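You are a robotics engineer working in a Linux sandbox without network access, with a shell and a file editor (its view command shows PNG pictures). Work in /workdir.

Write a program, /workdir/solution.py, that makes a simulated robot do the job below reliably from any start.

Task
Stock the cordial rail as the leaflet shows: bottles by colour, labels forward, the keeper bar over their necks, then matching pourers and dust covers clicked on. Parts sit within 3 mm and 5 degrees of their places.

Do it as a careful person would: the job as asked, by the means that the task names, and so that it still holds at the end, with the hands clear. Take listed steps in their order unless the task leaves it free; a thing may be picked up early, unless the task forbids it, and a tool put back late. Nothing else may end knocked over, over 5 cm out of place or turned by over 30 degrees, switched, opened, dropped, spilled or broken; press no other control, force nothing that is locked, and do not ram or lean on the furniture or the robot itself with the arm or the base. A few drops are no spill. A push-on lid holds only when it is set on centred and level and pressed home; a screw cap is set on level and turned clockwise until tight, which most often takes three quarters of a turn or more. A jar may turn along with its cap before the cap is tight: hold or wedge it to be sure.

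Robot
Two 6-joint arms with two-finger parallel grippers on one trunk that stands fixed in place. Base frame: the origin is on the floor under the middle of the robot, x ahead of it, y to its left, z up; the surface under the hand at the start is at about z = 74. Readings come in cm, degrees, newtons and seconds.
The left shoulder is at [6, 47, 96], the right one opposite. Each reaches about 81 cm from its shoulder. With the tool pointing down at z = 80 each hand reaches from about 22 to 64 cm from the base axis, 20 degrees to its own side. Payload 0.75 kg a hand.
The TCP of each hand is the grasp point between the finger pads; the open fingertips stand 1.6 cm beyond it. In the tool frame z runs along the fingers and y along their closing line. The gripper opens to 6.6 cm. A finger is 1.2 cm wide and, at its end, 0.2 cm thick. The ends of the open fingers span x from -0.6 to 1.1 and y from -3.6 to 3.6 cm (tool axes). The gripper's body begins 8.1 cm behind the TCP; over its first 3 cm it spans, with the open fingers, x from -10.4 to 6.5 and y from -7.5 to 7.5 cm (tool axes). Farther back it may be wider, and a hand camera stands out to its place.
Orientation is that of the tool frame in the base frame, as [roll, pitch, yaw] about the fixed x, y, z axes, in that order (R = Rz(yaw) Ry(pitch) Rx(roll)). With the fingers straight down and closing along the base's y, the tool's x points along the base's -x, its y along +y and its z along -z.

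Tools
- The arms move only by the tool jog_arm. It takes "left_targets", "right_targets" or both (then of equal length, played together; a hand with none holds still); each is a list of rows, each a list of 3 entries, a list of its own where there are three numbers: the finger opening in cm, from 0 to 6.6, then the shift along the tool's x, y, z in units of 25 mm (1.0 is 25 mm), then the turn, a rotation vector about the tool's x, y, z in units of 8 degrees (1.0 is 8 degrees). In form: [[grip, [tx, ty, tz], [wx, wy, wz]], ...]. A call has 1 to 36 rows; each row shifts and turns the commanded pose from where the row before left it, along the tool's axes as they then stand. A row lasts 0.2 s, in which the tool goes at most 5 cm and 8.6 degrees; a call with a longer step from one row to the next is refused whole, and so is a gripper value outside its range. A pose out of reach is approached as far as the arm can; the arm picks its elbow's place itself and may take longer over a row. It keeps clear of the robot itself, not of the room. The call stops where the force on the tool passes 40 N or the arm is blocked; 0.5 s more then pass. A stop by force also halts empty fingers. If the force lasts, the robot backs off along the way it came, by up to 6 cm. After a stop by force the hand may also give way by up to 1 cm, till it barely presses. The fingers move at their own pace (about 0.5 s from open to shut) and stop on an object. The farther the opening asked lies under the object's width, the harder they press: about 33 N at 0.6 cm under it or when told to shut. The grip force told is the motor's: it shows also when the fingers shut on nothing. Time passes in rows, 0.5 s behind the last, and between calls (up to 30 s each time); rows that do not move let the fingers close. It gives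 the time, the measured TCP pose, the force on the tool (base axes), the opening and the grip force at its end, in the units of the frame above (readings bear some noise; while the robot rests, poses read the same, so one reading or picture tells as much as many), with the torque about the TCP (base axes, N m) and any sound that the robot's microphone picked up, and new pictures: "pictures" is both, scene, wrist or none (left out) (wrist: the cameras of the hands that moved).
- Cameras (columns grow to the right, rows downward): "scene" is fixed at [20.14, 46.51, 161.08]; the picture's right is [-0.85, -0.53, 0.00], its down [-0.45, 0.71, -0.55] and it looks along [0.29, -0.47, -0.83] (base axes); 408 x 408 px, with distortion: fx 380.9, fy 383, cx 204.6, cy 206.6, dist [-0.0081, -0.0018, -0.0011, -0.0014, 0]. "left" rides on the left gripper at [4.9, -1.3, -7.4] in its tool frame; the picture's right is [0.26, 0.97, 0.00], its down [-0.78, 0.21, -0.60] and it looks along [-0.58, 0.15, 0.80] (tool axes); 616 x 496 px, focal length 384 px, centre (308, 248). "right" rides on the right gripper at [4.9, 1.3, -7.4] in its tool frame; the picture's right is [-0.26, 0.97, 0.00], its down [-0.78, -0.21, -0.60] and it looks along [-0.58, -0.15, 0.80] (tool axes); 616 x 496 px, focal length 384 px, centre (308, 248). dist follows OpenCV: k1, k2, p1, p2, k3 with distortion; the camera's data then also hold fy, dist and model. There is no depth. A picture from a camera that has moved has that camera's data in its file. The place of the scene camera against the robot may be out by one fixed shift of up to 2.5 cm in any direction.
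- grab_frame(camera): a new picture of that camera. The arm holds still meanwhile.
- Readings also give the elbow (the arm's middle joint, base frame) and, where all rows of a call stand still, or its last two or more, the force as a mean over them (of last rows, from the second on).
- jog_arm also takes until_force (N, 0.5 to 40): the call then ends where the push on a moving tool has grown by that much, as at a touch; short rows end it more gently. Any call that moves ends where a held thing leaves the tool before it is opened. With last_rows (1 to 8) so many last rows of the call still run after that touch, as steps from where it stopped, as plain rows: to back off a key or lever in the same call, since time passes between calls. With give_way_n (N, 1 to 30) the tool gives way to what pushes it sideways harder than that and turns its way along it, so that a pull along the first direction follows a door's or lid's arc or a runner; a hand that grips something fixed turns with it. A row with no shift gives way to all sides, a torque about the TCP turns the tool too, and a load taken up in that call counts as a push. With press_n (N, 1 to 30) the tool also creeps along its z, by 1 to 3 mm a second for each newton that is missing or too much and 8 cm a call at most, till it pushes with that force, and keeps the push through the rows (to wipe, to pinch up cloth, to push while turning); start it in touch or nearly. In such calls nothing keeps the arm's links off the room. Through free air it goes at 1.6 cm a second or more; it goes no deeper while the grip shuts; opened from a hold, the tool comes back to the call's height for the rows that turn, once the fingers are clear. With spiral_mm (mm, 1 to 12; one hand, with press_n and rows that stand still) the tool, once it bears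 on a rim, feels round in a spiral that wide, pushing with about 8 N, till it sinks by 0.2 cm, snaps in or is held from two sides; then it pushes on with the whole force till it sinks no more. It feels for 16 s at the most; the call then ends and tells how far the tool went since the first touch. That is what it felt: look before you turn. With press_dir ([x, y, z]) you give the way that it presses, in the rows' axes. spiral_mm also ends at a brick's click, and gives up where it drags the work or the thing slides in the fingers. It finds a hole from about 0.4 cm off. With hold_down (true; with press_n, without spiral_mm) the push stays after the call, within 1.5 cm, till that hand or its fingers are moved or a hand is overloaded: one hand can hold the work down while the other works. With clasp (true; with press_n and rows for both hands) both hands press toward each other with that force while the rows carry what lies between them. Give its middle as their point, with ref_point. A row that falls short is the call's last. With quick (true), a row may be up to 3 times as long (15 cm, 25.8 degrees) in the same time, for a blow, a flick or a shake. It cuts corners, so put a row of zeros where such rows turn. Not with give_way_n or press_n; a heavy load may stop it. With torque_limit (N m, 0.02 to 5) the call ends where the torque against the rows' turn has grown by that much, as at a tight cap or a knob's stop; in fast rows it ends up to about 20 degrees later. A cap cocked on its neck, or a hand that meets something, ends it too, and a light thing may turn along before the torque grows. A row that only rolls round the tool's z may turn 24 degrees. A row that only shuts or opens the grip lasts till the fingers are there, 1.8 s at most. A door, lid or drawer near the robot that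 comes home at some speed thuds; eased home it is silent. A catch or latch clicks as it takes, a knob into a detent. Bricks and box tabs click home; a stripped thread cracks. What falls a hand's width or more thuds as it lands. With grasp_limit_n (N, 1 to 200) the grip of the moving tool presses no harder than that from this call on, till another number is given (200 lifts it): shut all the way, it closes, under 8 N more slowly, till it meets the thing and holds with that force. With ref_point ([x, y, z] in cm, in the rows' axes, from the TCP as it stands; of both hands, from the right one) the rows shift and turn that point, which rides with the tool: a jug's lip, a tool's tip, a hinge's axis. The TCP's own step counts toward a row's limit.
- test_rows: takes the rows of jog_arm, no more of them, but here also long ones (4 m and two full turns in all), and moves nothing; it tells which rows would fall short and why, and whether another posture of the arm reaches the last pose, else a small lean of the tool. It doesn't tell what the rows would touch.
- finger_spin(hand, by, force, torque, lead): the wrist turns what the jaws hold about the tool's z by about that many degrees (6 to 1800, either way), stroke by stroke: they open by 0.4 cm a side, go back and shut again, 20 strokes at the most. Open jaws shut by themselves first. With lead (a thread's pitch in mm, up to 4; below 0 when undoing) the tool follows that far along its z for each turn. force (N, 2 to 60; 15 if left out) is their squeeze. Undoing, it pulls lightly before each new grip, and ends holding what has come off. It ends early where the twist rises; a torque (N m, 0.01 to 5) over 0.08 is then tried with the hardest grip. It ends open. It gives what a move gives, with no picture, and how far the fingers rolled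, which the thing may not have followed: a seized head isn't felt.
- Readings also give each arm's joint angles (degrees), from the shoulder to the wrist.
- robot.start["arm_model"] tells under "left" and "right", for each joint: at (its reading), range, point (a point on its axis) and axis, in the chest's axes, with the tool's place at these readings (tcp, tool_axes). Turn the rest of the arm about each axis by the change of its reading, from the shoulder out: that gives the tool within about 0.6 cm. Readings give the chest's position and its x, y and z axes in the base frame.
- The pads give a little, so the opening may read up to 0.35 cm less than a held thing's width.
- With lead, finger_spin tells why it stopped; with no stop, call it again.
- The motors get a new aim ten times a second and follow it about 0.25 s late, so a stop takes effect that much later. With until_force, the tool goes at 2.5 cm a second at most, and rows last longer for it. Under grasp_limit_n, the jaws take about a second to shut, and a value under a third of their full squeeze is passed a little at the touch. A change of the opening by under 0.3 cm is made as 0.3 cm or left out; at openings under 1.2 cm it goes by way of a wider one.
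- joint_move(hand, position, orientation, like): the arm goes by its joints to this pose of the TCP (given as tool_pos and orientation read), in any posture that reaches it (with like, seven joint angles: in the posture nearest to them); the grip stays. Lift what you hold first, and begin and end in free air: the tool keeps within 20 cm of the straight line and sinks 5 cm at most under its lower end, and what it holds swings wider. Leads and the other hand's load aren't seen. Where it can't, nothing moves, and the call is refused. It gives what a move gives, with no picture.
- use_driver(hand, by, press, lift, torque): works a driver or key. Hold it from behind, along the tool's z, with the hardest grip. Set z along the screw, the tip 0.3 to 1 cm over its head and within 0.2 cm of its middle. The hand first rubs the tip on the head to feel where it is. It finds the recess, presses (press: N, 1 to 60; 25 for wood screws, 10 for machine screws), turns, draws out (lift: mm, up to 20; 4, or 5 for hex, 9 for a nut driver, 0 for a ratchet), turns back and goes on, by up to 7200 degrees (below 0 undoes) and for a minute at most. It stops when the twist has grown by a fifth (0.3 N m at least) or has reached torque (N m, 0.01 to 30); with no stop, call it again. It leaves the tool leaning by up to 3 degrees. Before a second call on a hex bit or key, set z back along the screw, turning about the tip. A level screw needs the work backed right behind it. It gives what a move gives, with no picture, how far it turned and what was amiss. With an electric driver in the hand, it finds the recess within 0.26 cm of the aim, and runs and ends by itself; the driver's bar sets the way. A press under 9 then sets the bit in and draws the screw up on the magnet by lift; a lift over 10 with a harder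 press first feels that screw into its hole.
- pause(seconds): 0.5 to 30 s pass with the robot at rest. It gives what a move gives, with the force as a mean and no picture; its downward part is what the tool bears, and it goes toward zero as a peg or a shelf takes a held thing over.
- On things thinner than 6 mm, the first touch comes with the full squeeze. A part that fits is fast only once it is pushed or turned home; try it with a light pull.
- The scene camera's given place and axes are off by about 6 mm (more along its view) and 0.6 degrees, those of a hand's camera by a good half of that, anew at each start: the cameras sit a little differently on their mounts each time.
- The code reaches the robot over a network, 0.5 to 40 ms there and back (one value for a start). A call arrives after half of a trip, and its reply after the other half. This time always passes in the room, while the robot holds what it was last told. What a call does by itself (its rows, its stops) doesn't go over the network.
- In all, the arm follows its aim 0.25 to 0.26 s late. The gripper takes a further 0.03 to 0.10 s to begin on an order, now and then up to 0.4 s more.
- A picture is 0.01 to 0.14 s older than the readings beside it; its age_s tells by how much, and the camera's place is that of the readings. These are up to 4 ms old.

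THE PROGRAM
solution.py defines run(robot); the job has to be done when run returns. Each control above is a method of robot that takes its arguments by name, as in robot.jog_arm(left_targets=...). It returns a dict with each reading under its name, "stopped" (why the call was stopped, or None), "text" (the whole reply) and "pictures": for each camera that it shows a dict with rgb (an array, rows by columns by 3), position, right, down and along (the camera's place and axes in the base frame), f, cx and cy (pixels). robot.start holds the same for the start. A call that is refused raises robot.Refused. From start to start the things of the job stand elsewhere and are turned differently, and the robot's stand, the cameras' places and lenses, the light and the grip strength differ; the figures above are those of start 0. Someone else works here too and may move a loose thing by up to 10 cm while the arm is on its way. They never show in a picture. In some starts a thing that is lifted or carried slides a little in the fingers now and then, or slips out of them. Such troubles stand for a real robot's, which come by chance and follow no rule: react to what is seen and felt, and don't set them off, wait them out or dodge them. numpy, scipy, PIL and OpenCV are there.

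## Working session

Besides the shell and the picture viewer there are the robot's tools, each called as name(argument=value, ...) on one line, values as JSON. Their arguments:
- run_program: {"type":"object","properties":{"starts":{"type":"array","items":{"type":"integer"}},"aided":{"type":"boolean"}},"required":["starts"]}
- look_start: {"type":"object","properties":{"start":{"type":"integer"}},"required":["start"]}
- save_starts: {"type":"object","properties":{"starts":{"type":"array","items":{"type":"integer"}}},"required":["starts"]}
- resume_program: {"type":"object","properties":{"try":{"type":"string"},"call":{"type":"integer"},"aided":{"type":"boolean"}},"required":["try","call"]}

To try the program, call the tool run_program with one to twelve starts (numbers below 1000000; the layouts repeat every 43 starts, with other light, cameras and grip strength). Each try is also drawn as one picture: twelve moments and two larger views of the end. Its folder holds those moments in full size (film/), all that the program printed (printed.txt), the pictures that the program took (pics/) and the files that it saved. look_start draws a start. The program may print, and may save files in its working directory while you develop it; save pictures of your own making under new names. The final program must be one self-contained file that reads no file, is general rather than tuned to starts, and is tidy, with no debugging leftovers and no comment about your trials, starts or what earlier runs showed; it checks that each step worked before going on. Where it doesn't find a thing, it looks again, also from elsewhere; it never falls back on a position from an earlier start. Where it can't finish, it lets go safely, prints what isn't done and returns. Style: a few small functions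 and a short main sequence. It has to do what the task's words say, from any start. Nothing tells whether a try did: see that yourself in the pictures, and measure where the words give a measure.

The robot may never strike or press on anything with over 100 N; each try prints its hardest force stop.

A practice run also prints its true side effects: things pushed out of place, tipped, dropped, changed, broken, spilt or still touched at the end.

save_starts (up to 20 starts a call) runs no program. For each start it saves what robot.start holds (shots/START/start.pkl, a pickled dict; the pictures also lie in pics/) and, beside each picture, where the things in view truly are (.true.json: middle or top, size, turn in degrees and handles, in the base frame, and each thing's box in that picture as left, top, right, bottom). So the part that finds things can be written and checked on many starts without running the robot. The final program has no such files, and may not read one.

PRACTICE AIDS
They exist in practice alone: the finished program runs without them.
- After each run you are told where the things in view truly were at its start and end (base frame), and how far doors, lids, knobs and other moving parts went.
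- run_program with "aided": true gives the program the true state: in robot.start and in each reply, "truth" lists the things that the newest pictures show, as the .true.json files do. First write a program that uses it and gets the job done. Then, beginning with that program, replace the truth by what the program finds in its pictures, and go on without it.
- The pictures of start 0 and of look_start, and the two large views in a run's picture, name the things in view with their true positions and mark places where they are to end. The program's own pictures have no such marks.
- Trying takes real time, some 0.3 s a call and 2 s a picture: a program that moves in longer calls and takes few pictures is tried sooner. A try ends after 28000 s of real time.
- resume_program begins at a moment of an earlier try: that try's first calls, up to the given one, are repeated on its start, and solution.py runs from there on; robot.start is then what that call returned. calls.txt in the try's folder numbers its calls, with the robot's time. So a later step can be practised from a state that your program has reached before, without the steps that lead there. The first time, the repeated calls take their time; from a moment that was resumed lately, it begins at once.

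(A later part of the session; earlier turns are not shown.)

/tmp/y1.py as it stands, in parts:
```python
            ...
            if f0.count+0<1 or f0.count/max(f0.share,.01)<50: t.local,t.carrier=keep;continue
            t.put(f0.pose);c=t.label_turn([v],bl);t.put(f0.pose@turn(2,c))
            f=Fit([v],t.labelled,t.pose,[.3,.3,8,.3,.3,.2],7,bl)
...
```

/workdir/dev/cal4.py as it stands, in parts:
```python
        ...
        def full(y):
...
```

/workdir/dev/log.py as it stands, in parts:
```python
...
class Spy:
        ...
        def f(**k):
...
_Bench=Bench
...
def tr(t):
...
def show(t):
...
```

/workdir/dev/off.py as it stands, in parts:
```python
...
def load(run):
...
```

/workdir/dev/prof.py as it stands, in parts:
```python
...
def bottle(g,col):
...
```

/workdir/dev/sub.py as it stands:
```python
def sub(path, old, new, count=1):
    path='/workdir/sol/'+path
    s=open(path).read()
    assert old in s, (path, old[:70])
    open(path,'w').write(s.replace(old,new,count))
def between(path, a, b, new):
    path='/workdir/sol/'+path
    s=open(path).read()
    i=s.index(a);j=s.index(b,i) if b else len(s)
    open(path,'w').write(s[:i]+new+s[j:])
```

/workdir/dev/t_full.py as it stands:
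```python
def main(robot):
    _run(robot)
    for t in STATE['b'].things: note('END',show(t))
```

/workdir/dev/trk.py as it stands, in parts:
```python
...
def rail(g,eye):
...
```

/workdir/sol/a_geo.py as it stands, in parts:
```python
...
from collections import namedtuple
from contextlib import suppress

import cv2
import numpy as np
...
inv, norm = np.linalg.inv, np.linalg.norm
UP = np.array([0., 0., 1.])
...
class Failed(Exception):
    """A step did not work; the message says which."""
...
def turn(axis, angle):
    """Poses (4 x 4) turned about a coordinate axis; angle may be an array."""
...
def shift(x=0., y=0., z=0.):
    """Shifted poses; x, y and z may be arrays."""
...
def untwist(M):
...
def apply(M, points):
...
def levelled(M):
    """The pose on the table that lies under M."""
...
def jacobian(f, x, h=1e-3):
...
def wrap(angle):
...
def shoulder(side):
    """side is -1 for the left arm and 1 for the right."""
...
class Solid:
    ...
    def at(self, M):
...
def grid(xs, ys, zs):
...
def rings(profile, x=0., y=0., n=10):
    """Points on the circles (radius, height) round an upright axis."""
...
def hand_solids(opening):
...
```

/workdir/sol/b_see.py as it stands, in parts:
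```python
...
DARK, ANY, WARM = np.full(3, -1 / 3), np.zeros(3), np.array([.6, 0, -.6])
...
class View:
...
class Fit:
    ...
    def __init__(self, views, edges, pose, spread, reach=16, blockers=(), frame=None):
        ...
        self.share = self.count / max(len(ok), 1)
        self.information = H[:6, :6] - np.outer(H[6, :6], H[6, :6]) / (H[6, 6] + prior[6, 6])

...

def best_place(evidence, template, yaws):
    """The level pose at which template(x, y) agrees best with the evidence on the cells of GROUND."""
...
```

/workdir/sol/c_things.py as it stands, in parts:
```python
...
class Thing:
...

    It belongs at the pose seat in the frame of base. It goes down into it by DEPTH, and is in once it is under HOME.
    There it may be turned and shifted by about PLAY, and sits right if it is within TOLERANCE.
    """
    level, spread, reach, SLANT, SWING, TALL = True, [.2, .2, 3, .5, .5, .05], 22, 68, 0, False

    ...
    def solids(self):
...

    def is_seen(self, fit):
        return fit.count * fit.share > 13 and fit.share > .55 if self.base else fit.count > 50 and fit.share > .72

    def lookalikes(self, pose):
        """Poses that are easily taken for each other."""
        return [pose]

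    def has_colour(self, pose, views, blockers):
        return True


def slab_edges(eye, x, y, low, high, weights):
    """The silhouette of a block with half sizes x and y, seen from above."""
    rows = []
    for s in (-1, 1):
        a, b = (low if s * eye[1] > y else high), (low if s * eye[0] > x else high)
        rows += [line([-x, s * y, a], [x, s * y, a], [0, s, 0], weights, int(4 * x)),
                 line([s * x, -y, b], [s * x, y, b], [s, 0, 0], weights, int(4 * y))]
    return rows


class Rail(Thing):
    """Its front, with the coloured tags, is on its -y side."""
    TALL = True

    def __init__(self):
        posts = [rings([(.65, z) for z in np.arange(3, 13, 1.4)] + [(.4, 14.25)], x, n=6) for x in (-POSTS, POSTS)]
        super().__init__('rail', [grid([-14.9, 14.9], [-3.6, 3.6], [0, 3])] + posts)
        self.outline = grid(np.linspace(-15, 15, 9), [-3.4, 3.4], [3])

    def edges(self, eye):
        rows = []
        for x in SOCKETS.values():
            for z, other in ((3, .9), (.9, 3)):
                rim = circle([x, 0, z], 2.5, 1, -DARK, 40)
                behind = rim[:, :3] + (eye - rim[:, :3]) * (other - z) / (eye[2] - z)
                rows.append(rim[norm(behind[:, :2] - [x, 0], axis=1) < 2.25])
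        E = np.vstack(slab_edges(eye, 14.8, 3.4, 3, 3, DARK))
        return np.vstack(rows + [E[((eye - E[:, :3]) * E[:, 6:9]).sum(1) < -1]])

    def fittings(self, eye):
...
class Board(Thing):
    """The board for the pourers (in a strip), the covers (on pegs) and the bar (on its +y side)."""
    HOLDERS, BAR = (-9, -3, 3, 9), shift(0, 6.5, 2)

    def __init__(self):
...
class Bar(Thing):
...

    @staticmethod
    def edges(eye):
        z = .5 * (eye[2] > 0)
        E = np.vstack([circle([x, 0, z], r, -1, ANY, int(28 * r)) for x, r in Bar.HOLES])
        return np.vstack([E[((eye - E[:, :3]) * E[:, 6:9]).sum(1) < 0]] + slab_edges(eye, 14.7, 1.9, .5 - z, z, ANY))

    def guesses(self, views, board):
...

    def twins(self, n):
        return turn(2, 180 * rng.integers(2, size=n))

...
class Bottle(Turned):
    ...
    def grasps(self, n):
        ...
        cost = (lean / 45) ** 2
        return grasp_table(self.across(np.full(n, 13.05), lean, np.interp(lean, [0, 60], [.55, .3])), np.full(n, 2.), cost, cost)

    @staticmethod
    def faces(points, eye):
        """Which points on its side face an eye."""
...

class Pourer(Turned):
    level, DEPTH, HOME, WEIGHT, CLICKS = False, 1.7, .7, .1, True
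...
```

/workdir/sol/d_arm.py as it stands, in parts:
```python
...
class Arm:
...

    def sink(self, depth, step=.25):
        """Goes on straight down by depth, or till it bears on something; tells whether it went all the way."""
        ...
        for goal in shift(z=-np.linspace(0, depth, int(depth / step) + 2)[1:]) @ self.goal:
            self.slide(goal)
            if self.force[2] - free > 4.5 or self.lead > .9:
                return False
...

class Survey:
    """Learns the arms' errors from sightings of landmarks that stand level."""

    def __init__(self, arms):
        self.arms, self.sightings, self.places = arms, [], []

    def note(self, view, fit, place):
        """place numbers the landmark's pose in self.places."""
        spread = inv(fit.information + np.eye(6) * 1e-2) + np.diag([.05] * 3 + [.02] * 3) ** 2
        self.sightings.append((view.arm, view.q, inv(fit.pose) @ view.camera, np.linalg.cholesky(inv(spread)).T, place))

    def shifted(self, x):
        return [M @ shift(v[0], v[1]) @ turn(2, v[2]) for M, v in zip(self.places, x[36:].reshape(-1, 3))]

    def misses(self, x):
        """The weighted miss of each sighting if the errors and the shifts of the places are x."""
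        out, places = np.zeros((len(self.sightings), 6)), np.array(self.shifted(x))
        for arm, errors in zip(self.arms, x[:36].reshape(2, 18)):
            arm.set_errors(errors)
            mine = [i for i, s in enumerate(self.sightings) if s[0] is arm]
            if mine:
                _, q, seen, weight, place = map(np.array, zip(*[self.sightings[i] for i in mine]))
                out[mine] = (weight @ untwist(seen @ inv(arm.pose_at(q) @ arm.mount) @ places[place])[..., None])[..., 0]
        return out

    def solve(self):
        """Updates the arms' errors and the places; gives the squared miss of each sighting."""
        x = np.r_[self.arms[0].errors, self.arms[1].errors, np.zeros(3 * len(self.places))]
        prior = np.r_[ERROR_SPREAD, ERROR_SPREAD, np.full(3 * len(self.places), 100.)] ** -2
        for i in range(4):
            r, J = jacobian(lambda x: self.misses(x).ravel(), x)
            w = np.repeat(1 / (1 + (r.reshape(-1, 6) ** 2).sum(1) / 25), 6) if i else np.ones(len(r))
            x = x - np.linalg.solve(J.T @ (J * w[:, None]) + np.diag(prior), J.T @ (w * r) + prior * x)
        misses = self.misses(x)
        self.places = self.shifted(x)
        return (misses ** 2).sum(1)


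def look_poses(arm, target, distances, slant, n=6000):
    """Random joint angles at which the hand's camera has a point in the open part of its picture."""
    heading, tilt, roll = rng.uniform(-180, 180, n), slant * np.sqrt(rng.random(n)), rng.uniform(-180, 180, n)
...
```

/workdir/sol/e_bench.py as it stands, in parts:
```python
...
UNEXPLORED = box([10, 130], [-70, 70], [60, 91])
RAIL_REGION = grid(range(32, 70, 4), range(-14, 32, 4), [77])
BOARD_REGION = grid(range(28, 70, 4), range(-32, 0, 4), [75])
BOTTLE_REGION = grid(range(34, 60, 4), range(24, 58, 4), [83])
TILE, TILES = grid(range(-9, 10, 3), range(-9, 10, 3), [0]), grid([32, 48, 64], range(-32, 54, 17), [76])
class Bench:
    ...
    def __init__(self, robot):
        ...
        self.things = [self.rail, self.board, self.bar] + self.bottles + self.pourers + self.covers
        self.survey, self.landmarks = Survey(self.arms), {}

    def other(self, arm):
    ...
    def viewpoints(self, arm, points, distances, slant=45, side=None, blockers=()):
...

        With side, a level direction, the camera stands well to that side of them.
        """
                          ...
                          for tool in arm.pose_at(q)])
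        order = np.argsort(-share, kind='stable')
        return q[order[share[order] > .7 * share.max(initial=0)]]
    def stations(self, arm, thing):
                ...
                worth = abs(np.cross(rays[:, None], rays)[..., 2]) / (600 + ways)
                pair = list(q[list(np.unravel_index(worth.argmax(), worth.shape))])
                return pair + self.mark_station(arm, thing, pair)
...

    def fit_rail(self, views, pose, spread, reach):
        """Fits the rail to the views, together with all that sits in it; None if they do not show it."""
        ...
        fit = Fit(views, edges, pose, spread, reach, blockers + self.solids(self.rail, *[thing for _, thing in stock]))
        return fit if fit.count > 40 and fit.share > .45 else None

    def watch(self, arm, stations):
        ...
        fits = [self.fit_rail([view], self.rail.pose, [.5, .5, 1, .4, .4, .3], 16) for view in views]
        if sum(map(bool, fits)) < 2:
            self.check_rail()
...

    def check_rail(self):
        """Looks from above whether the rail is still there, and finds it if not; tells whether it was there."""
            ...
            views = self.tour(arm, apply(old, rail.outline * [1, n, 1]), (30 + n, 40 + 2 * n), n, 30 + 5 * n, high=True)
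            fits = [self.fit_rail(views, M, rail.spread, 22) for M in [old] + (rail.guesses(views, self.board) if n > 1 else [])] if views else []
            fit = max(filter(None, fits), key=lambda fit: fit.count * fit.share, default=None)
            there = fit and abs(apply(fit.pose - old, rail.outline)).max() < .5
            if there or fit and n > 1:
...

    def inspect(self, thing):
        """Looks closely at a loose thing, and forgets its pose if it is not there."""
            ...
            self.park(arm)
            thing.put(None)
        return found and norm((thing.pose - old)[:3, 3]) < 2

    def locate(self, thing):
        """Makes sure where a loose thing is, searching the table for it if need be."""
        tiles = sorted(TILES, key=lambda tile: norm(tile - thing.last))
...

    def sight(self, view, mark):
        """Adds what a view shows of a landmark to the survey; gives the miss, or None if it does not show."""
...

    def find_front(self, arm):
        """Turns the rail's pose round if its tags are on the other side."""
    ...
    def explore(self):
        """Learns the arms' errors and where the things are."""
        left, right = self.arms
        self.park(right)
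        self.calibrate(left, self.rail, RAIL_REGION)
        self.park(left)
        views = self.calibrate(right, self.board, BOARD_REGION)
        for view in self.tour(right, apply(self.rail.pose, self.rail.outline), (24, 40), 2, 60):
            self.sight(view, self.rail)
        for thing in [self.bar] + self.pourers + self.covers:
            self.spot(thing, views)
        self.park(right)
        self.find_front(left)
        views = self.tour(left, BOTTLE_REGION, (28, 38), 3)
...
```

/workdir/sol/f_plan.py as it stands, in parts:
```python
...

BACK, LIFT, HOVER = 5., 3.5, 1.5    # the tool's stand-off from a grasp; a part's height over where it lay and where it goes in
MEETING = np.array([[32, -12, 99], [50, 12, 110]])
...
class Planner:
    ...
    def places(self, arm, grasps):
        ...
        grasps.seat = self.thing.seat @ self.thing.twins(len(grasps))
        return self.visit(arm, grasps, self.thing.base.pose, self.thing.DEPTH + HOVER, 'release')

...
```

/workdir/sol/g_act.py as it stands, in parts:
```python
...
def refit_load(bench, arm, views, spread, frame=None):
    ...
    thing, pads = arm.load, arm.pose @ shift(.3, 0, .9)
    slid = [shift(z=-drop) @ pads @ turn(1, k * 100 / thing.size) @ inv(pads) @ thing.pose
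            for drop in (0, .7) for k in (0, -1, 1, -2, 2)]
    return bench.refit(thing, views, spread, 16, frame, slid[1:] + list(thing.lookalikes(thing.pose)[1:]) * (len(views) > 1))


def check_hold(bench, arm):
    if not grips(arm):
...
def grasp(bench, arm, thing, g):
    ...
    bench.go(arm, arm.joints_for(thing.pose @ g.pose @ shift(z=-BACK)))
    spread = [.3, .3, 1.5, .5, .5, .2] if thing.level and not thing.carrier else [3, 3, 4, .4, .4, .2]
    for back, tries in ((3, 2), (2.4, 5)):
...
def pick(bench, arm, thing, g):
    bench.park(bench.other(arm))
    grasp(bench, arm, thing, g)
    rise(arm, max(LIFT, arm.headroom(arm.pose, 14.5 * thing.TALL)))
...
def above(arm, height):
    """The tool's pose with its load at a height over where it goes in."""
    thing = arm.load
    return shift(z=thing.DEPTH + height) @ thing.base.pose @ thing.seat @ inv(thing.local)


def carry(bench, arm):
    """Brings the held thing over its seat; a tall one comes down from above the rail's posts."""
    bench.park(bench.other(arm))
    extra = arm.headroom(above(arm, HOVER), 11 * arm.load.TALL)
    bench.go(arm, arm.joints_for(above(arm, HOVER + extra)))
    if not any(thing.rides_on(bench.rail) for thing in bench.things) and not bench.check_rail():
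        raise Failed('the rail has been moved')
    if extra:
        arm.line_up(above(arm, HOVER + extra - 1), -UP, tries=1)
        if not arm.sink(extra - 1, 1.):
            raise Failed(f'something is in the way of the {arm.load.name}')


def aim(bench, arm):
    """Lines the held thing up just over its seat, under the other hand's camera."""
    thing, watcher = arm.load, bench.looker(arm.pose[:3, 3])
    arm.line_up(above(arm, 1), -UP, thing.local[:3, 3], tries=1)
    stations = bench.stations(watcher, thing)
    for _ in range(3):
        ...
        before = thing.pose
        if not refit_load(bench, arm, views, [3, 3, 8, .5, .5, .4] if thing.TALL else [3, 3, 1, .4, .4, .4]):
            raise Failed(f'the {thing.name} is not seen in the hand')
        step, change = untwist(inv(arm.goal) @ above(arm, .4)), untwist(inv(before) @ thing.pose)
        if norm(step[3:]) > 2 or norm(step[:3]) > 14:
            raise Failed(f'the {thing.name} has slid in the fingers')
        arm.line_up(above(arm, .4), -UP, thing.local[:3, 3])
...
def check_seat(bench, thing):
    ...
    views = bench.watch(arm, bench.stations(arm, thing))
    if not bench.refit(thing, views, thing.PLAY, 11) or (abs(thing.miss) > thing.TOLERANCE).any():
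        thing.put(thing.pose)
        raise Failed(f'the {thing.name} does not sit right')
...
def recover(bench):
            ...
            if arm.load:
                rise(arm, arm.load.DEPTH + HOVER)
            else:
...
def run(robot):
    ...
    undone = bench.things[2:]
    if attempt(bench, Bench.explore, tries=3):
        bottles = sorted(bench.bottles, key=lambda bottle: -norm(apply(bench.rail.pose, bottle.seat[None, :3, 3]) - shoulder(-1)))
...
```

```bash
cd /workdir; python3 - <<'E'
exec(open('/workdir/dev/sub.py').read())
sub('a_geo.py',"from contextlib import suppress\n","from contextlib import suppress\nfrom itertools import product\n")
sub('b_see.py',"""        self.information = H[:6, :6]""","""        self.doubt = np.sqrt(np.diag(inv(H + prior)))
        self.information = H[:6, :6]""")
between('c_things.py','''    def edges(self, eye):
        """The outline of the cordial''','''    def twins(self, n):
        return shift(np.zeros(n))''','''    def is_seen(self, fit):
        return fit.count > 30 and fit.share > .47

    @staticmethod
    def faces(points, eye):
        """Which points on its side face an eye."""
        return ((eye - points) * points)[:, :2].sum(1) > .5 * norm(points[:, :2], axis=1) * norm(eye - points, axis=1)

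    def edges(self, eye):
        """The cordial's outline, or the label's where that covers it; the cordial's top from the side, the lip from above."""
        E, slope = turned([(2.3, .58), (2.3, 9.6)], eye, HUES[self.colour], pitch=.3), (eye[2] - 9.6) / norm(eye[:2])
        E[(E[:, 1] < -1.1) & (abs(E[:, 2] - 6) < 2.7)] *= np.r_[2.45 / 2.3, 2.45 / 2.3, np.ones(7), ANY]
        label = np.vstack([circle([0, 0, z], 2.45, 1, CREAM[self.colour], 36) for z in (3.3, 7.1)])
        label[:, 6:9] = np.outer(label[:, 2] - 5, UP)
        lip = [turned([(1, 13.77), (.9, 14)], eye, DARK), circle([0, 0, 14], .75, -1, DARK, 30)]
        return np.vstack([E[(E[:, 2] < 9.59) | (slope < .6)], label[self.faces(label[:, :3], eye) & (label[:, 1] < -1.3)]] +
                         lip * bool(slope > .8))

    def labelled(self, eye):
        """Its outline with the label's upright edges."""
        E = np.vstack([line(2.45 * end + 3.4 * UP, 2.45 * end + 7 * UP, [0, 1, 0] - end[1] * end, CREAM[self.colour], 20)
                       for end in self.LABEL_ENDS])
        return np.vstack([self.edges(eye), E[self.faces(E[:, :3], eye)]])

    def face_label(self, views, blockers):
        """Turns its pose so that the label lies about where the views have it."""
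        ring, angles, cream = rings([(2.45, z) for z in (3.7, 5.2, 6.7)], n=90), np.arange(0, 360, 4), 0
        points = apply(self.pose, ring)
        for view in views:
            seen = view.sees(points, blockers) & self.faces(ring, (inv(self.pose) @ view.camera)[:3, 3])
            cream += seen * (2. * view.has('cream', points) - 1)
        label = apply(turn(2, -angles), ring)[..., 1] < 2.45 * self.LABEL_ENDS[0, 1]
        self.put(self.pose @ turn(2, angles[(label @ cream + 5 * (angles == 0)).argmax()]), self.carrier)

    def fit_label(self, views, blockers):
        """Turns its pose by the label's edges, in each view on its own; tells whether they show these well."""
        self.face_label(views, blockers)
        fits = [Fit([view], self.labelled, self.pose, [.3, .3, 8, .3, .3, .2], 7, blockers) for view in views]
        angles, weights = np.array([(untwist(inv(self.pose) @ fit.pose)[2], fit.doubt[2] ** -2) for fit in fits]).T
        if weights.max() > 2:
            self.put(self.pose @ turn(2, np.average(angles, weights=weights ** 2)), self.carrier)
        return weights[weights > 2].sum() > 5

''')
between('c_things.py','''    @staticmethod
    def faces(points, eye):
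        """Which points on its side face an eye."""
        return ((eye - points) * points)[:, :2].sum(1) > .5 * norm(points[:, :2], axis=1) * norm(eye - points, axis=1)

    def labelled''','class Pourer','\n')
sub('c_things.py',"np.full(n, 2.), cost, cost)\n\n\n","np.full(n, 2.), cost, cost)\n\n\n")
sub('c_things.py','''    """Its front, with the coloured tags, is on its -y side."""
    TALL = True
''','''    """Its front, with the coloured tags, is on its -y side."""
    TALL, REGION = True, grid(range(32, 70, 4), range(-14, 32, 4), [77])
''')
sub('c_things.py',"""    HOLDERS, BAR = (-9, -3, 3, 9), shift(0, 6.5, 2)
""","""    HOLDERS, BAR, REGION = (-9, -3, 3, 9), shift(0, 6.5, 2), grid(range(28, 70, 4), range(-32, 0, 4), [75])
""")
# survey
between('d_arm.py','class Survey:','def look_poses','''class Survey:
    """Learns the arms' errors, and the poses of landmarks that stand level, from sightings of these."""

    def __init__(self, arms, marks):
        self.arms, self.marks, self.sightings = arms, marks, []

    def note(self, view, fit, mark):
        spread = inv(fit.information + np.eye(6) * 1e-2) + np.diag([.05] * 3 + [.02] * 3) ** 2
        self.sightings.append((view.arm, view.q, inv(fit.pose) @ view.camera, np.linalg.cholesky(inv(spread)).T, mark))

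    def places(self, x):
        return {mark: mark.pose @ shift(v[0], v[1]) @ turn(2, v[2])
                for mark, v in zip(self.marks, x[36:].reshape(-1, 3)) if mark.pose is not None}

    def misses(self, x):
        """The weighted miss of each sighting if the errors and the shifts of the landmarks are x."""
        out, places = np.zeros((len(self.sightings), 6)), self.places(x)
        for arm, errors in zip(self.arms, x[:36].reshape(2, 18)):
            arm.set_errors(errors)
            mine = [i for i, s in enumerate(self.sightings) if s[0] is arm]
            if mine:
                _, q, seen, weight, marks = map(np.array, zip(*[self.sightings[i] for i in mine]))
                miss = untwist(seen @ inv(arm.pose_at(q) @ arm.mount) @ [places[mark] for mark in marks])
                out[mine] = (weight @ miss[..., None])[..., 0]
        return out

    def solve(self):
        """Updates the arms' errors and the landmarks' poses; gives the squared miss of each sighting."""
        x = np.r_[self.arms[0].errors, self.arms[1].errors, np.zeros(3 * len(self.marks))]
        prior = np.r_[ERROR_SPREAD, ERROR_SPREAD, np.full(3 * len(self.marks), 100.)] ** -2
        for i in range(4):
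            r, J = jacobian(lambda x: self.misses(x).ravel(), x)
            w = np.repeat(1 / (1 + (r.reshape(-1, 6) ** 2).sum(1) / 25), 6) if i else np.ones(len(r))
            x = x - np.linalg.solve(J.T @ (J * w[:, None]) + np.diag(prior), J.T @ (w * r) + prior * x)
        misses = self.misses(x)
        for mark, pose in self.places(x).items():
            mark.put(pose)
        return (misses ** 2).sum(1)


''')
sub('d_arm.py','''    def sink(self, depth, step=.25):''','''    def sink(self, depth, step=.25, steer=0.):''')
sub('d_arm.py','''            self.slide(goal)
            if self.force''','''            self.slide(goal, steer=steer)
            if self.force''')
e='e_bench.py'
sub(e,"""RAIL_REGION = grid(range(32, 70, 4), range(-14, 32, 4), [77])
BOARD_REGION = grid(range(28, 70, 4), range(-32, 0, 4), [75])
""","")
sub(e,"        self.survey, self.landmarks = Survey(self.arms), {}\n","")
between(e,"        With side, a level direction","        order = np.argsort(-share",'''        With side, a level direction, the camera stands as far to that side of them as it can.
        """
        q = look_poses(arm, points.mean(0), distances, slant)
        rays = (arm.pose_at(q) @ arm.mount)[:, :3, 3] - points.mean(0)
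        facing = np.ones(len(q)) if side is None else rays @ side / norm(rays, axis=1)
        kept = np.flatnonzero(facing > .4)[:500]
        kept = kept[arm.room(q[kept], self.obstacles(arm), least=4.) > 3]
        q, fingers, others = q[kept], hand_solids(arm.width)[:2], self.other(arm).solids() + list(blockers)
        share = facing[kept] * [visible(tool @ arm.mount, points, [f.at(tool) for f in fingers] + others).mean()
                                for tool in arm.pose_at(q)]
''')
between(e,"                pair = list(q[","    def fit_rail",'''                return list(q[list(np.unravel_index(worth.argmax(), worth.shape))])
        raise Failed(f'the {arm.name} camera has no free sight')

''')
sub(e,"return fit if fit.count > 40 and fit.share > .45 else None","return fit if fit.count > 15 and fit.share > .45 else None")
between(e,"        if sum(map(bool, fits)) < 2:","    def check_rail",'''        if sum(fit.count for fit in fits if fit) < 40:
            self.check_rail()
            raise Failed('the rail is not where it was')
        for view, fit in zip(views, fits):
            view.fix = self.rail.pose @ inv(fit.pose) if fit else view.fix
        return views

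''')
sub(e,'''    def inspect(self, thing):''','''    def read_label(self, bottle, views):
        """Finds how a standing bottle is turned, from more views if these do not show an edge of its label well."""
        blockers = self.solids(bottle)
        for side, end in product((-1, 1), bottle.LABEL_ENDS):
            if bottle.fit_label(views, blockers):
                return
            arm, points = self.looker(shoulder(side)), apply(bottle.pose, 2.6 * end + np.outer([3.6, 5.2, 6.8], UP))
            views = views + [self.look(arm, q) for q in self.viewpoints(arm, points, (20, 32), 75, bottle.pose[:3, :3] @ end, blockers)[:1]]
        bottle.fit_label(views, blockers)

    def inspect(self, thing):''')
sub(e,'''            thing.put(None)
        return found and norm((thing.pose - old)[:3, 3]) < 2
''','''            thing.put(None)
        elif isinstance(thing, Bottle):
            self.read_label(thing, views)
        return found and norm((thing.pose - old)[:3, 3]) < 2
''')
between(e,"    def sight(self, view, mark):","    def find_front",'''    def sight(self, survey, view, mark):
        """Adds to the survey what a view shows of a landmark."""
        guesses = [mark.pose] * (mark.pose is not None) + mark.guesses([view], self.board)
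        fit = best(self.best_fit(mark, [view], guesses, spread, 22) for spread in ([.5, .5, 3, 1.5, 1.5, .4], [3, 3, 3, 1.5, 1.5, 1.5]))
        if fit:
            mark.put(levelled(fit.pose) if mark.pose is None else mark.pose)
            survey.note(view, fit, mark)
            survey.solve()

    def calibrate(self, survey, arm, mark, n):
        """Sights a landmark from n sides, most of which have to agree on the arms' errors; gives the views."""
        self.park(self.other(arm))
        for _ in range(5):
            if mark.pose is None:
                self.sight(survey, self.tour(arm, mark.REGION, (34, 46), 1, 25)[0], mark)
        if mark.pose is None:
            raise Failed(f'the {mark.name} was not found')
        first, views = len(survey.sightings), []
        for q in varied(self.viewpoints(arm, apply(mark.pose, mark.outline), (24, 39), 55), arm.q, n):
            views.append(self.look(arm, q))
            self.sight(survey, views[-1], mark)
        misses = survey.solve()
        if (misses[first:] < 40).sum() < 2 * n // 3 or np.median(misses) > 15:
            raise Failed(f'the sightings of the {mark.name} do not agree')
        return views

''')
between(e,"        left, right = self.arms\n        self.park(right)\n        self.calibrate","        for thing in [self.bar]",'''        left, right = self.arms
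        survey = Survey(self.arms, [self.rail, self.board])
        for thing in self.things:
            thing.put(None)
        for arm in self.arms:
            arm.set_errors(np.zeros(18))
        views = self.calibrate(survey, right, self.board, 9)
        for arm, n in ((left, 9), (right, 3), (left, 2)):
            self.calibrate(survey, arm, self.rail, n)
''')
sub(e,"        self.park(right)\n        self.find_front(left)","        self.find_front(left)")
sub(e,'''            fits = [self.fit_rail(views, M, rail.spread, 22) for M in [old] + (rail.guesses(views, self.board) if n > 1 else [])] if views else []
            fit = max(filter(None, fits), key=lambda fit: fit.count * fit.share, default=None)
''','''            fit = views and best(self.fit_rail(views, M, rail.spread, 22) for M in [old] + (rail.guesses(views, self.board) if n > 1 else []))
''')
sub('b_see.py','''def best_place(''','''def best(fits):
    """The best of the fits that are not None, if any."""
    return max(filter(None, fits), key=lambda fit: fit.count * fit.share, default=None)


def best_place(''')
g='g_act.py'
between(g,"    slid = [shift(z=-drop)","def check_hold",'''    slid = [shift(z=-drop) @ pads @ turn(1, k * 100 / thing.size) @ inv(pads) @ thing.pose
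            for drop in (0, .7, 1.4, 2)[:2 + 2 * thing.TALL] for k in (0, -1, 1, -2, 2)]
    return bench.refit(thing, views, spread, 16, frame, slid[1:] + thing.lookalikes(thing.pose)[1:] * (len(views) > 1))


''')
sub(g,"""    extra = arm.headroom(above(arm, HOVER), 11 * arm.load.TALL)
    bench.go(arm, arm.joints_for(above(arm, HOVER + extra)))
""","""    hover = HOVER + 1.5 * arm.load.TALL
    extra = arm.headroom(above(arm, hover), 9.5 * arm.load.TALL)
    bench.go(arm, arm.joints_for(above(arm, hover + extra)))
""")
sub(g,"""    if extra:
        arm.line_up(above(arm, HOVER + extra - 1), -UP, tries=1)
        if not arm.sink(extra - 1, 1.):
            raise Failed(f'something is in the way of the {arm.load.name}')
""","""    arm.line_up(above(arm, hover + extra - .5), -UP, arm.load.local[:3, 3], tries=1)
    if extra and not arm.sink(extra, 1., steer=.5):
        raise Failed(f'something is in the way of the {arm.load.name}')
""")
sub(g,"    arm.line_up(above(arm, 1), -UP, thing.local[:3, 3], tries=1)\n    stations","    stations")
sub(g,"[3, 3, 8, .5, .5, .4] if thing.TALL else [3, 3, 1, .4, .4, .4]","[3, 3, 1, .4, .4, .4] if not thing.TALL else [3, 3, .1, .5, .5, .5]")
sub(g,"""        step, change = untwist(inv(arm.goal) @ above(arm, .4)), untwist(inv(before) @ thing.pose)
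        if norm(step[3:]) > 2 or norm(step[:3]) > 14:
""","""        step, change = (above(arm, .4) - arm.goal)[:2, 3], untwist(inv(before) @ thing.pose)
        if norm(step) > 2 or norm(thing.miss[:3]) > 14:
""")
sub(g,"""    if not bench.refit(thing, views, thing.PLAY, 11) or (abs(thing.miss) > thing.TOLERANCE).any():
""","""    seen = bench.refit(thing, views, thing.PLAY, 11)
    if seen and isinstance(thing, Bottle):
        bench.read_label(thing, views)
    if not seen or (abs(thing.miss) > thing.TOLERANCE).any():
""")
sub(g,"rise(arm, arm.load.DEPTH + HOVER)","rise(arm, arm.headroom(arm.pose, arm.load.DEPTH + HOVER))")
sub(g,"if attempt(bench, Bench.explore, tries=3):","if attempt(bench, Bench.explore, tries=6):")
sub(g,"[3, 3, 1, .4, .4, .4] if not thing.TALL else [3, 3, .1, .5, .5, .5]","[3, 3, .1 if thing.TALL else 1, .4, .4, .4]")
sub(g,"[.3, .3, 1.5, .5, .5, .2] if thing.level","[.3, .3, .1 if thing.TALL else 1.5, .5, .5, .2] if thing.level")
E
sed -n '/^class Bottle/,/^class Pourer/p' sol/c_things.py; MODE=s python3 - <<'E'
s=open('/tmp/y1.py').read()
s=s.replace("c=t.label_turn([v],bl);t.put(f0.pose@turn(2,c))","t.face_label([v],bl);c=round(untwist(inv(f0.pose)@t.pose)[2])")
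open('/tmp/y1.py','w').write(s)
E
MODE=s python3 /tmp/y1.py 036_start24 036_start13 036_start0
```

```text
class Bottle(Turned):
    """Its label is on its -y side; LABEL_ENDS are the directions from its axis to the label's two upright edges."""
    DEPTH, HOME, WEIGHT, CLICKS, TALL = 2.1, .4, 3., False, True
    PLAY, TOLERANCE = [1, 1, .1, .3, .3, .2], [3, 3, 3, .35, .35, .3]
    spread, reach, RESTS, HOLDER = [.3, .3, .1, .5, .5, .1], 16, [(0, 9.7)], None
    LABEL_ENDS = np.array([[-.866, -.5, 0], [.866, -.5, 0]])

    def __init__(self, colour, rail):
        body, neck = [(2.4, 0), (2.4, 3), (2.4, 6), (2.4, 9.4), (2, 10.6), (1, 11.8)], [(1, 11.8), (1, 14)]
        liquid = rings([(0.1, 9.4), (1.2, 9.4), (1.9, 9.4), (1.9, 7.5)])
        super().__init__('bottle', colour, [body, neck], liquid, rail, shift(SOCKETS[colour], 0, .9))

    def is_seen(self, fit):
        return fit.count > 30 and fit.share > .47

    @staticmethod
    def faces(points, eye):
        """Which points on its side face an eye."""
        return ((eye - points) * points)[:, :2].sum(1) > .5 * norm(points[:, :2], axis=1) * norm(eye - points, axis=1)

    def edges(self, eye):
        """The cordial's outline, or the label's where that covers it; the cordial's top from the side, the lip from above."""
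        E, slope = turned([(2.3, .58), (2.3, 9.6)], eye, HUES[self.colour], pitch=.3), (eye[2] - 9.6) / norm(eye[:2])
        E[(E[:, 1] < -1.1) & (abs(E[:, 2] - 6) < 2.7)] *= np.r_[2.45 / 2.3, 2.45 / 2.3, np.ones(7), ANY]
        label = np.vstack([circle([0, 0, z], 2.45, 1, CREAM[self.colour], 36) for z in (3.3, 7.1)])
        label[:, 6:9] = np.outer(label[:, 2] - 5, UP)
        lip = [turned([(1, 13.77), (.9, 14)], eye, DARK), circle([0, 0, 14], .75, -1, DARK, 30)]
        return np.vstack([E[(E[:, 2] < 9.59) | (slope < .6)], label[self.faces(label[:, :3], eye) & (label[:, 1] < -1.3)]] +
                         lip * bool(slope > .8))

    def labelled(self, eye):
        """Its outline with the label's upright edges."""
        E = np.vstack([line(2.45 * end + 3.4 * UP, 2.45 * end + 7 * UP, [0, 1, 0] - end[1] * end, CREAM[self.colour], 20)
                       for end in self.LABEL_ENDS])
        return np.vstack([self.edges(eye), E[self.faces(E[:, :3], eye)]])

    def face_label(self, views, blockers):
        """Turns its pose so that the label lies about where the views have it."""
        ring, angles, cream = rings([(2.45, z) for z in (3.7, 5.2, 6.7)], n=90), np.arange(0, 360, 4), 0
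        points = apply(self.pose, ring)
        for view in views:
            seen = view.sees(points, blockers) & self.faces(ring, (inv(self.pose) @ view.camera)[:3, 3])
            cream += seen * (2. * view.has('cream', points) - 1)
        label = apply(turn(2, -angles), ring)[..., 1] < 2.45 * self.LABEL_ENDS[0, 1]
        self.put(self.pose @ turn(2, angles[(label @ cream + 5 * (angles == 0)).argmax()]), self.carrier)

    def fit_label(self, views, blockers):
        """Turns its pose by the label's edges, in each view on its own; tells whether they show these well."""
        self.face_label(views, blockers)
        fits = [Fit([view], self.labelled, self.pose, [.3, .3, 8, .3, .3, .2], 7, blockers) for view in views]
        angles, weights = np.array([(untwist(inv(self.pose) @ fit.pose)[2], fit.doubt[2] ** -2) for fit in fits]).T
        if weights.max() > 2:
            self.put(self.pose @ turn(2, np.average(angles, weights=weights ** 2)), self.carrier)
        return weights[weights > 2].sum() > 5

    def twins(self, n):
        return shift(np.zeros(n))

    def grasps(self, n):
        lean = rng.uniform(0, 85, n)
        cost = (lean / 45) ** 2
        return grasp_table(self.across(np.full(n, 13.05), lean, np.interp(lean, [0, 60], [.55, .3])), np.full(n, 2.), cost, cost)


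class Pourer(Turned):
141 share q [0.37 0.47 0.6  0.72 0.81] bias [-0.11 -0.01  0.16]
colour 0 31 [0.37 0.56 0.64] -0.03
colour 1 44 [0.49 0.7  0.79] -0.04
colour 2 31 [0.46 0.61 0.74] 0.03
colour 3 35 [0.42 0.57 0.68] 0.0
info 0 0.1 76 err -0.2 [ 2.4  6.5 31.9] coarse [ 0.  0. 20. 28. 36.]
info 0.1 1 3 err -0.8 [1.3 5.  5.9] coarse [0. 0. 0.]
info 1 3 23 err -0.5 [ 1.3  3.9 58.9] coarse [ 0.  0.  0. 12. 52.]
info 3 6 22 err -0.1 [0.7 1.8 3.1] coarse [0. 0. 0. 0. 0.]
info 6 12 13 err -0.7 [0.8 1.6 1.8] coarse [ 0.  0.  0.  0. 12.]
info 12 1000.0 4 err -0.2 [0.3 0.9 1.1] coarse [0. 0. 0. 0.]
az -100 3 -0.0 0.7 3.1
az -80 7 0.2 0.9 5.6
az -60 5 -1.3 1.3 4.7
az -40 6 -2.0 1.3 2.1
az -20 3 2.6 28.4 1.7
az 0 3 -1.0 1.1 1.9
az 20 12 -0.8 1.4 4.0
az 40 14 -0.2 0.6 6.0
az 60 9 -0.5 0.6 4.1
```

```bash
cd /workdir; python3 - <<'E'
exec(open('/workdir/dev/sub.py').read())
sub('c_things.py',"It belongs at the pose seat in the frame of base. It goes down into it by DEPTH, and is in once it is under HOME.","It belongs at the pose seat in the frame of base. It goes down by HOVER and then into it by DEPTH, and is in under HOME.")
sub('c_things.py',"level, spread, reach, SLANT, SWING, TALL = True, [.2, .2, 3, .5, .5, .05], 22, 68, 0, False","level, spread, reach, SLANT, SWING, HOVER, TALL = True, [.2, .2, 3, .5, .5, .05], 22, 68, 0, 1.5, False")
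sub('c_things.py',"DEPTH, HOME, WEIGHT, CLICKS, TALL = 2.1, .4, 3., False, True","HOVER, DEPTH, HOME, WEIGHT, CLICKS, TALL = 3, 2.1, .4, 3., False, True")
sub('f_plan.py',"BACK, LIFT, HOVER = 5., 3.5, 1.5    # the tool's stand-off from a grasp; a part's height over where it lay and where it goes in","BACK, LIFT = 5., 3.5    # the tool's stand-off from a grasp; how far a part is lifted from where it lay")
sub('f_plan.py',"self.thing.DEPTH + HOVER","self.thing.DEPTH + self.thing.HOVER",5)
g='g_act.py'
between(g,"    bench.park(bench.other(arm))\n    hover =","def aim(",'''    thing = arm.load
    bench.park(bench.other(arm))
    extra = arm.headroom(above(arm, thing.HOVER), 9.5 * thing.TALL)
    bench.go(arm, arm.joints_for(above(arm, thing.HOVER + extra)))
    if not any(other.rides_on(bench.rail) for other in bench.things) and not bench.check_rail():
        raise Failed('the rail has been moved')
    arm.line_up(above(arm, thing.HOVER + extra - .5), -UP, thing.local[:3, 3], tries=1)
    if extra and not arm.sink(extra, 1., steer=.5):
        raise Failed(f'something is in the way of the {thing.name}')


''')
sub(g,"arm.load.DEPTH + HOVER","arm.load.DEPTH + arm.load.HOVER")
sub('e_bench.py','''            if mark.pose is None:
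                self.sight(survey, self.tour(arm, mark.REGION, (34, 46), 1, 25)[0], mark)
''','''            for view in self.tour(arm, mark.REGION, (34, 46), 1, 25) if mark.pose is None else []:
                self.sight(survey, view, mark)
''')
E
grep -n "HOVER" sol/*.py | cut -c1-150; cat >> dev/trace.py <<'E'
_cal=_Bench.calibrate
def calibrate(s,survey,arm,mark,n):
    k=len(survey.sightings)
    try: return _cal(s,survey,arm,mark,n)
    finally:
        if survey.sightings: note('CAL',arm.name,mark.name,survey.solve()[k:].round(),show(mark))
_Bench.calibrate=calibrate
_label=_Bench.read_label
def read_label(s,t,views):
    n=len(PICS);_label(s,t,views);x=tr(t);r=tr(s.rail)
    note('LABEL',t.name,'extra',len(PICS)-n,'err',x and r and round(wrap(untwist(t.pose)[2]-x[1]-wrap(2*(untwist(s.rail.pose)[2]-r[1]))/2),1))
_Bench.read_label=read_label
E
cat dev/mock.py | head -60; bash dev/mk.sh dev/trace.py dev/t_full.py
```

```text
sol/c_things.py:23:    It belongs at the pose seat in the frame of base. It goes down by HOVER and then into it by DEPTH, and is in under HOME.
sol/c_things.py:26:    level, spread, reach, SLANT, SWING, HOVER, TALL = True, [.2, .2, 3, .5, .5, .05], 22, 68, 0, 1.5, False
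sol/c_things.py:253:    HOVER, DEPTH, HOME, WEIGHT, CLICKS, TALL = 3, 2.1, .4, 3., False, True
sol/f_plan.py:74:        return self.visit(arm, grasps, self.thing.base.pose, self.thing.DEPTH + self.thing.HOVER, 'release')
sol/f_plan.py:90:        return shift(z=self.thing.DEPTH + self.thing.HOVER) @ self.thing.base.pose @ g.seat
sol/g_act.py:130:    extra = arm.headroom(above(arm, thing.HOVER), 9.5 * thing.TALL)
sol/g_act.py:131:    bench.go(arm, arm.joints_for(above(arm, thing.HOVER + extra)))
sol/g_act.py:134:    arm.line_up(above(arm, thing.HOVER + extra - .5), -UP, thing.local[:3, 3], tries=1)
sol/g_act.py:209:                rise(arm, arm.headroom(arm.pose, arm.load.DEPTH + arm.load.HOVER))
import sys,numpy as np,runpy,os
sys.path.insert(0,'/workdir/dev')
from common import truth,start
from scipy.spatial.transform import Rotation as Rot
class Mock:
    class Refused(Exception): pass
    def __init__(s,n,G):
        s.G=G;s.n=n;st=start(n);s.M={};s.w={'left':6.6,'right':6.6};s.truth=list(truth(n).values());s.calls=0;s.rows=0;s.pics=0
        for h in s.w:
            M=np.eye(4);M[:3,:3]=Rot.from_euler('xyz',st[h+'_orientation'],degrees=True).as_matrix();M[:3,3]=st[h+'_tool_pos'];s.M[h]=M
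        s.meas=dict(s.M);s.start=s.reply();s.start['pictures']=st['pictures'];s.start['truth']=s.truth
    def reply(s):
        r={'stopped':None,'text':'','time':s.rows*.2}
        for h,M in s.meas.items(): r.update({h+'_tool_pos':list(M[:3,3]),h+'_orientation':list(Rot.from_matrix(M[:3,:3]).as_euler('xyz',degrees=True)),h+'_width':s.w[h],h+'_force':[0,0,0],h+'_finger_force':0})
        return r
    def jog_arm(s,**k):
        G=s.G;s.calls+=1
        for h in s.w:
            side=1 if h=='right' else -1
            for g,t,w in k.get(h+'_targets',[]):
                assert np.linalg.norm(t)<=2 and np.linalg.norm(w)<=8.6/8 and 0<=g<=6.6
                s.M[h]=s.M[h]@G['twist'](np.r_[np.array(w)*8,np.array(t)*2.5]);s.w[h]=g;s.rows+=1
                c=G['inverse'](side,s.M[h]);q=G['inverse'](side,s.meas[h]);assert not np.isnan(c).any(),'aim out of reach'
                r=np.linalg.norm((G['links'](side,c)[1][:3,3]-G['shoulder'](side))[:2]);c=c-[0,-.025*r,-.48,0,-.15,0];d=np.array([.2,.012*r,.22,.08,.12,.22])
                s.meas[h]=G['forward'](side,np.clip(q,c-d,c+d))
        return s.reply()
    def grab_frame(s,camera):
        s.pics+=1;return {'pictures':{camera:s.start['pictures'][camera]},'truth':s.truth}
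if __name__=='__main__':
    os.chdir('/workdir/tmp');G=runpy.run_path('/workdir/solution.py')
    for n in sys.argv[1:]: G['main'](Mock(int(n),G))
```

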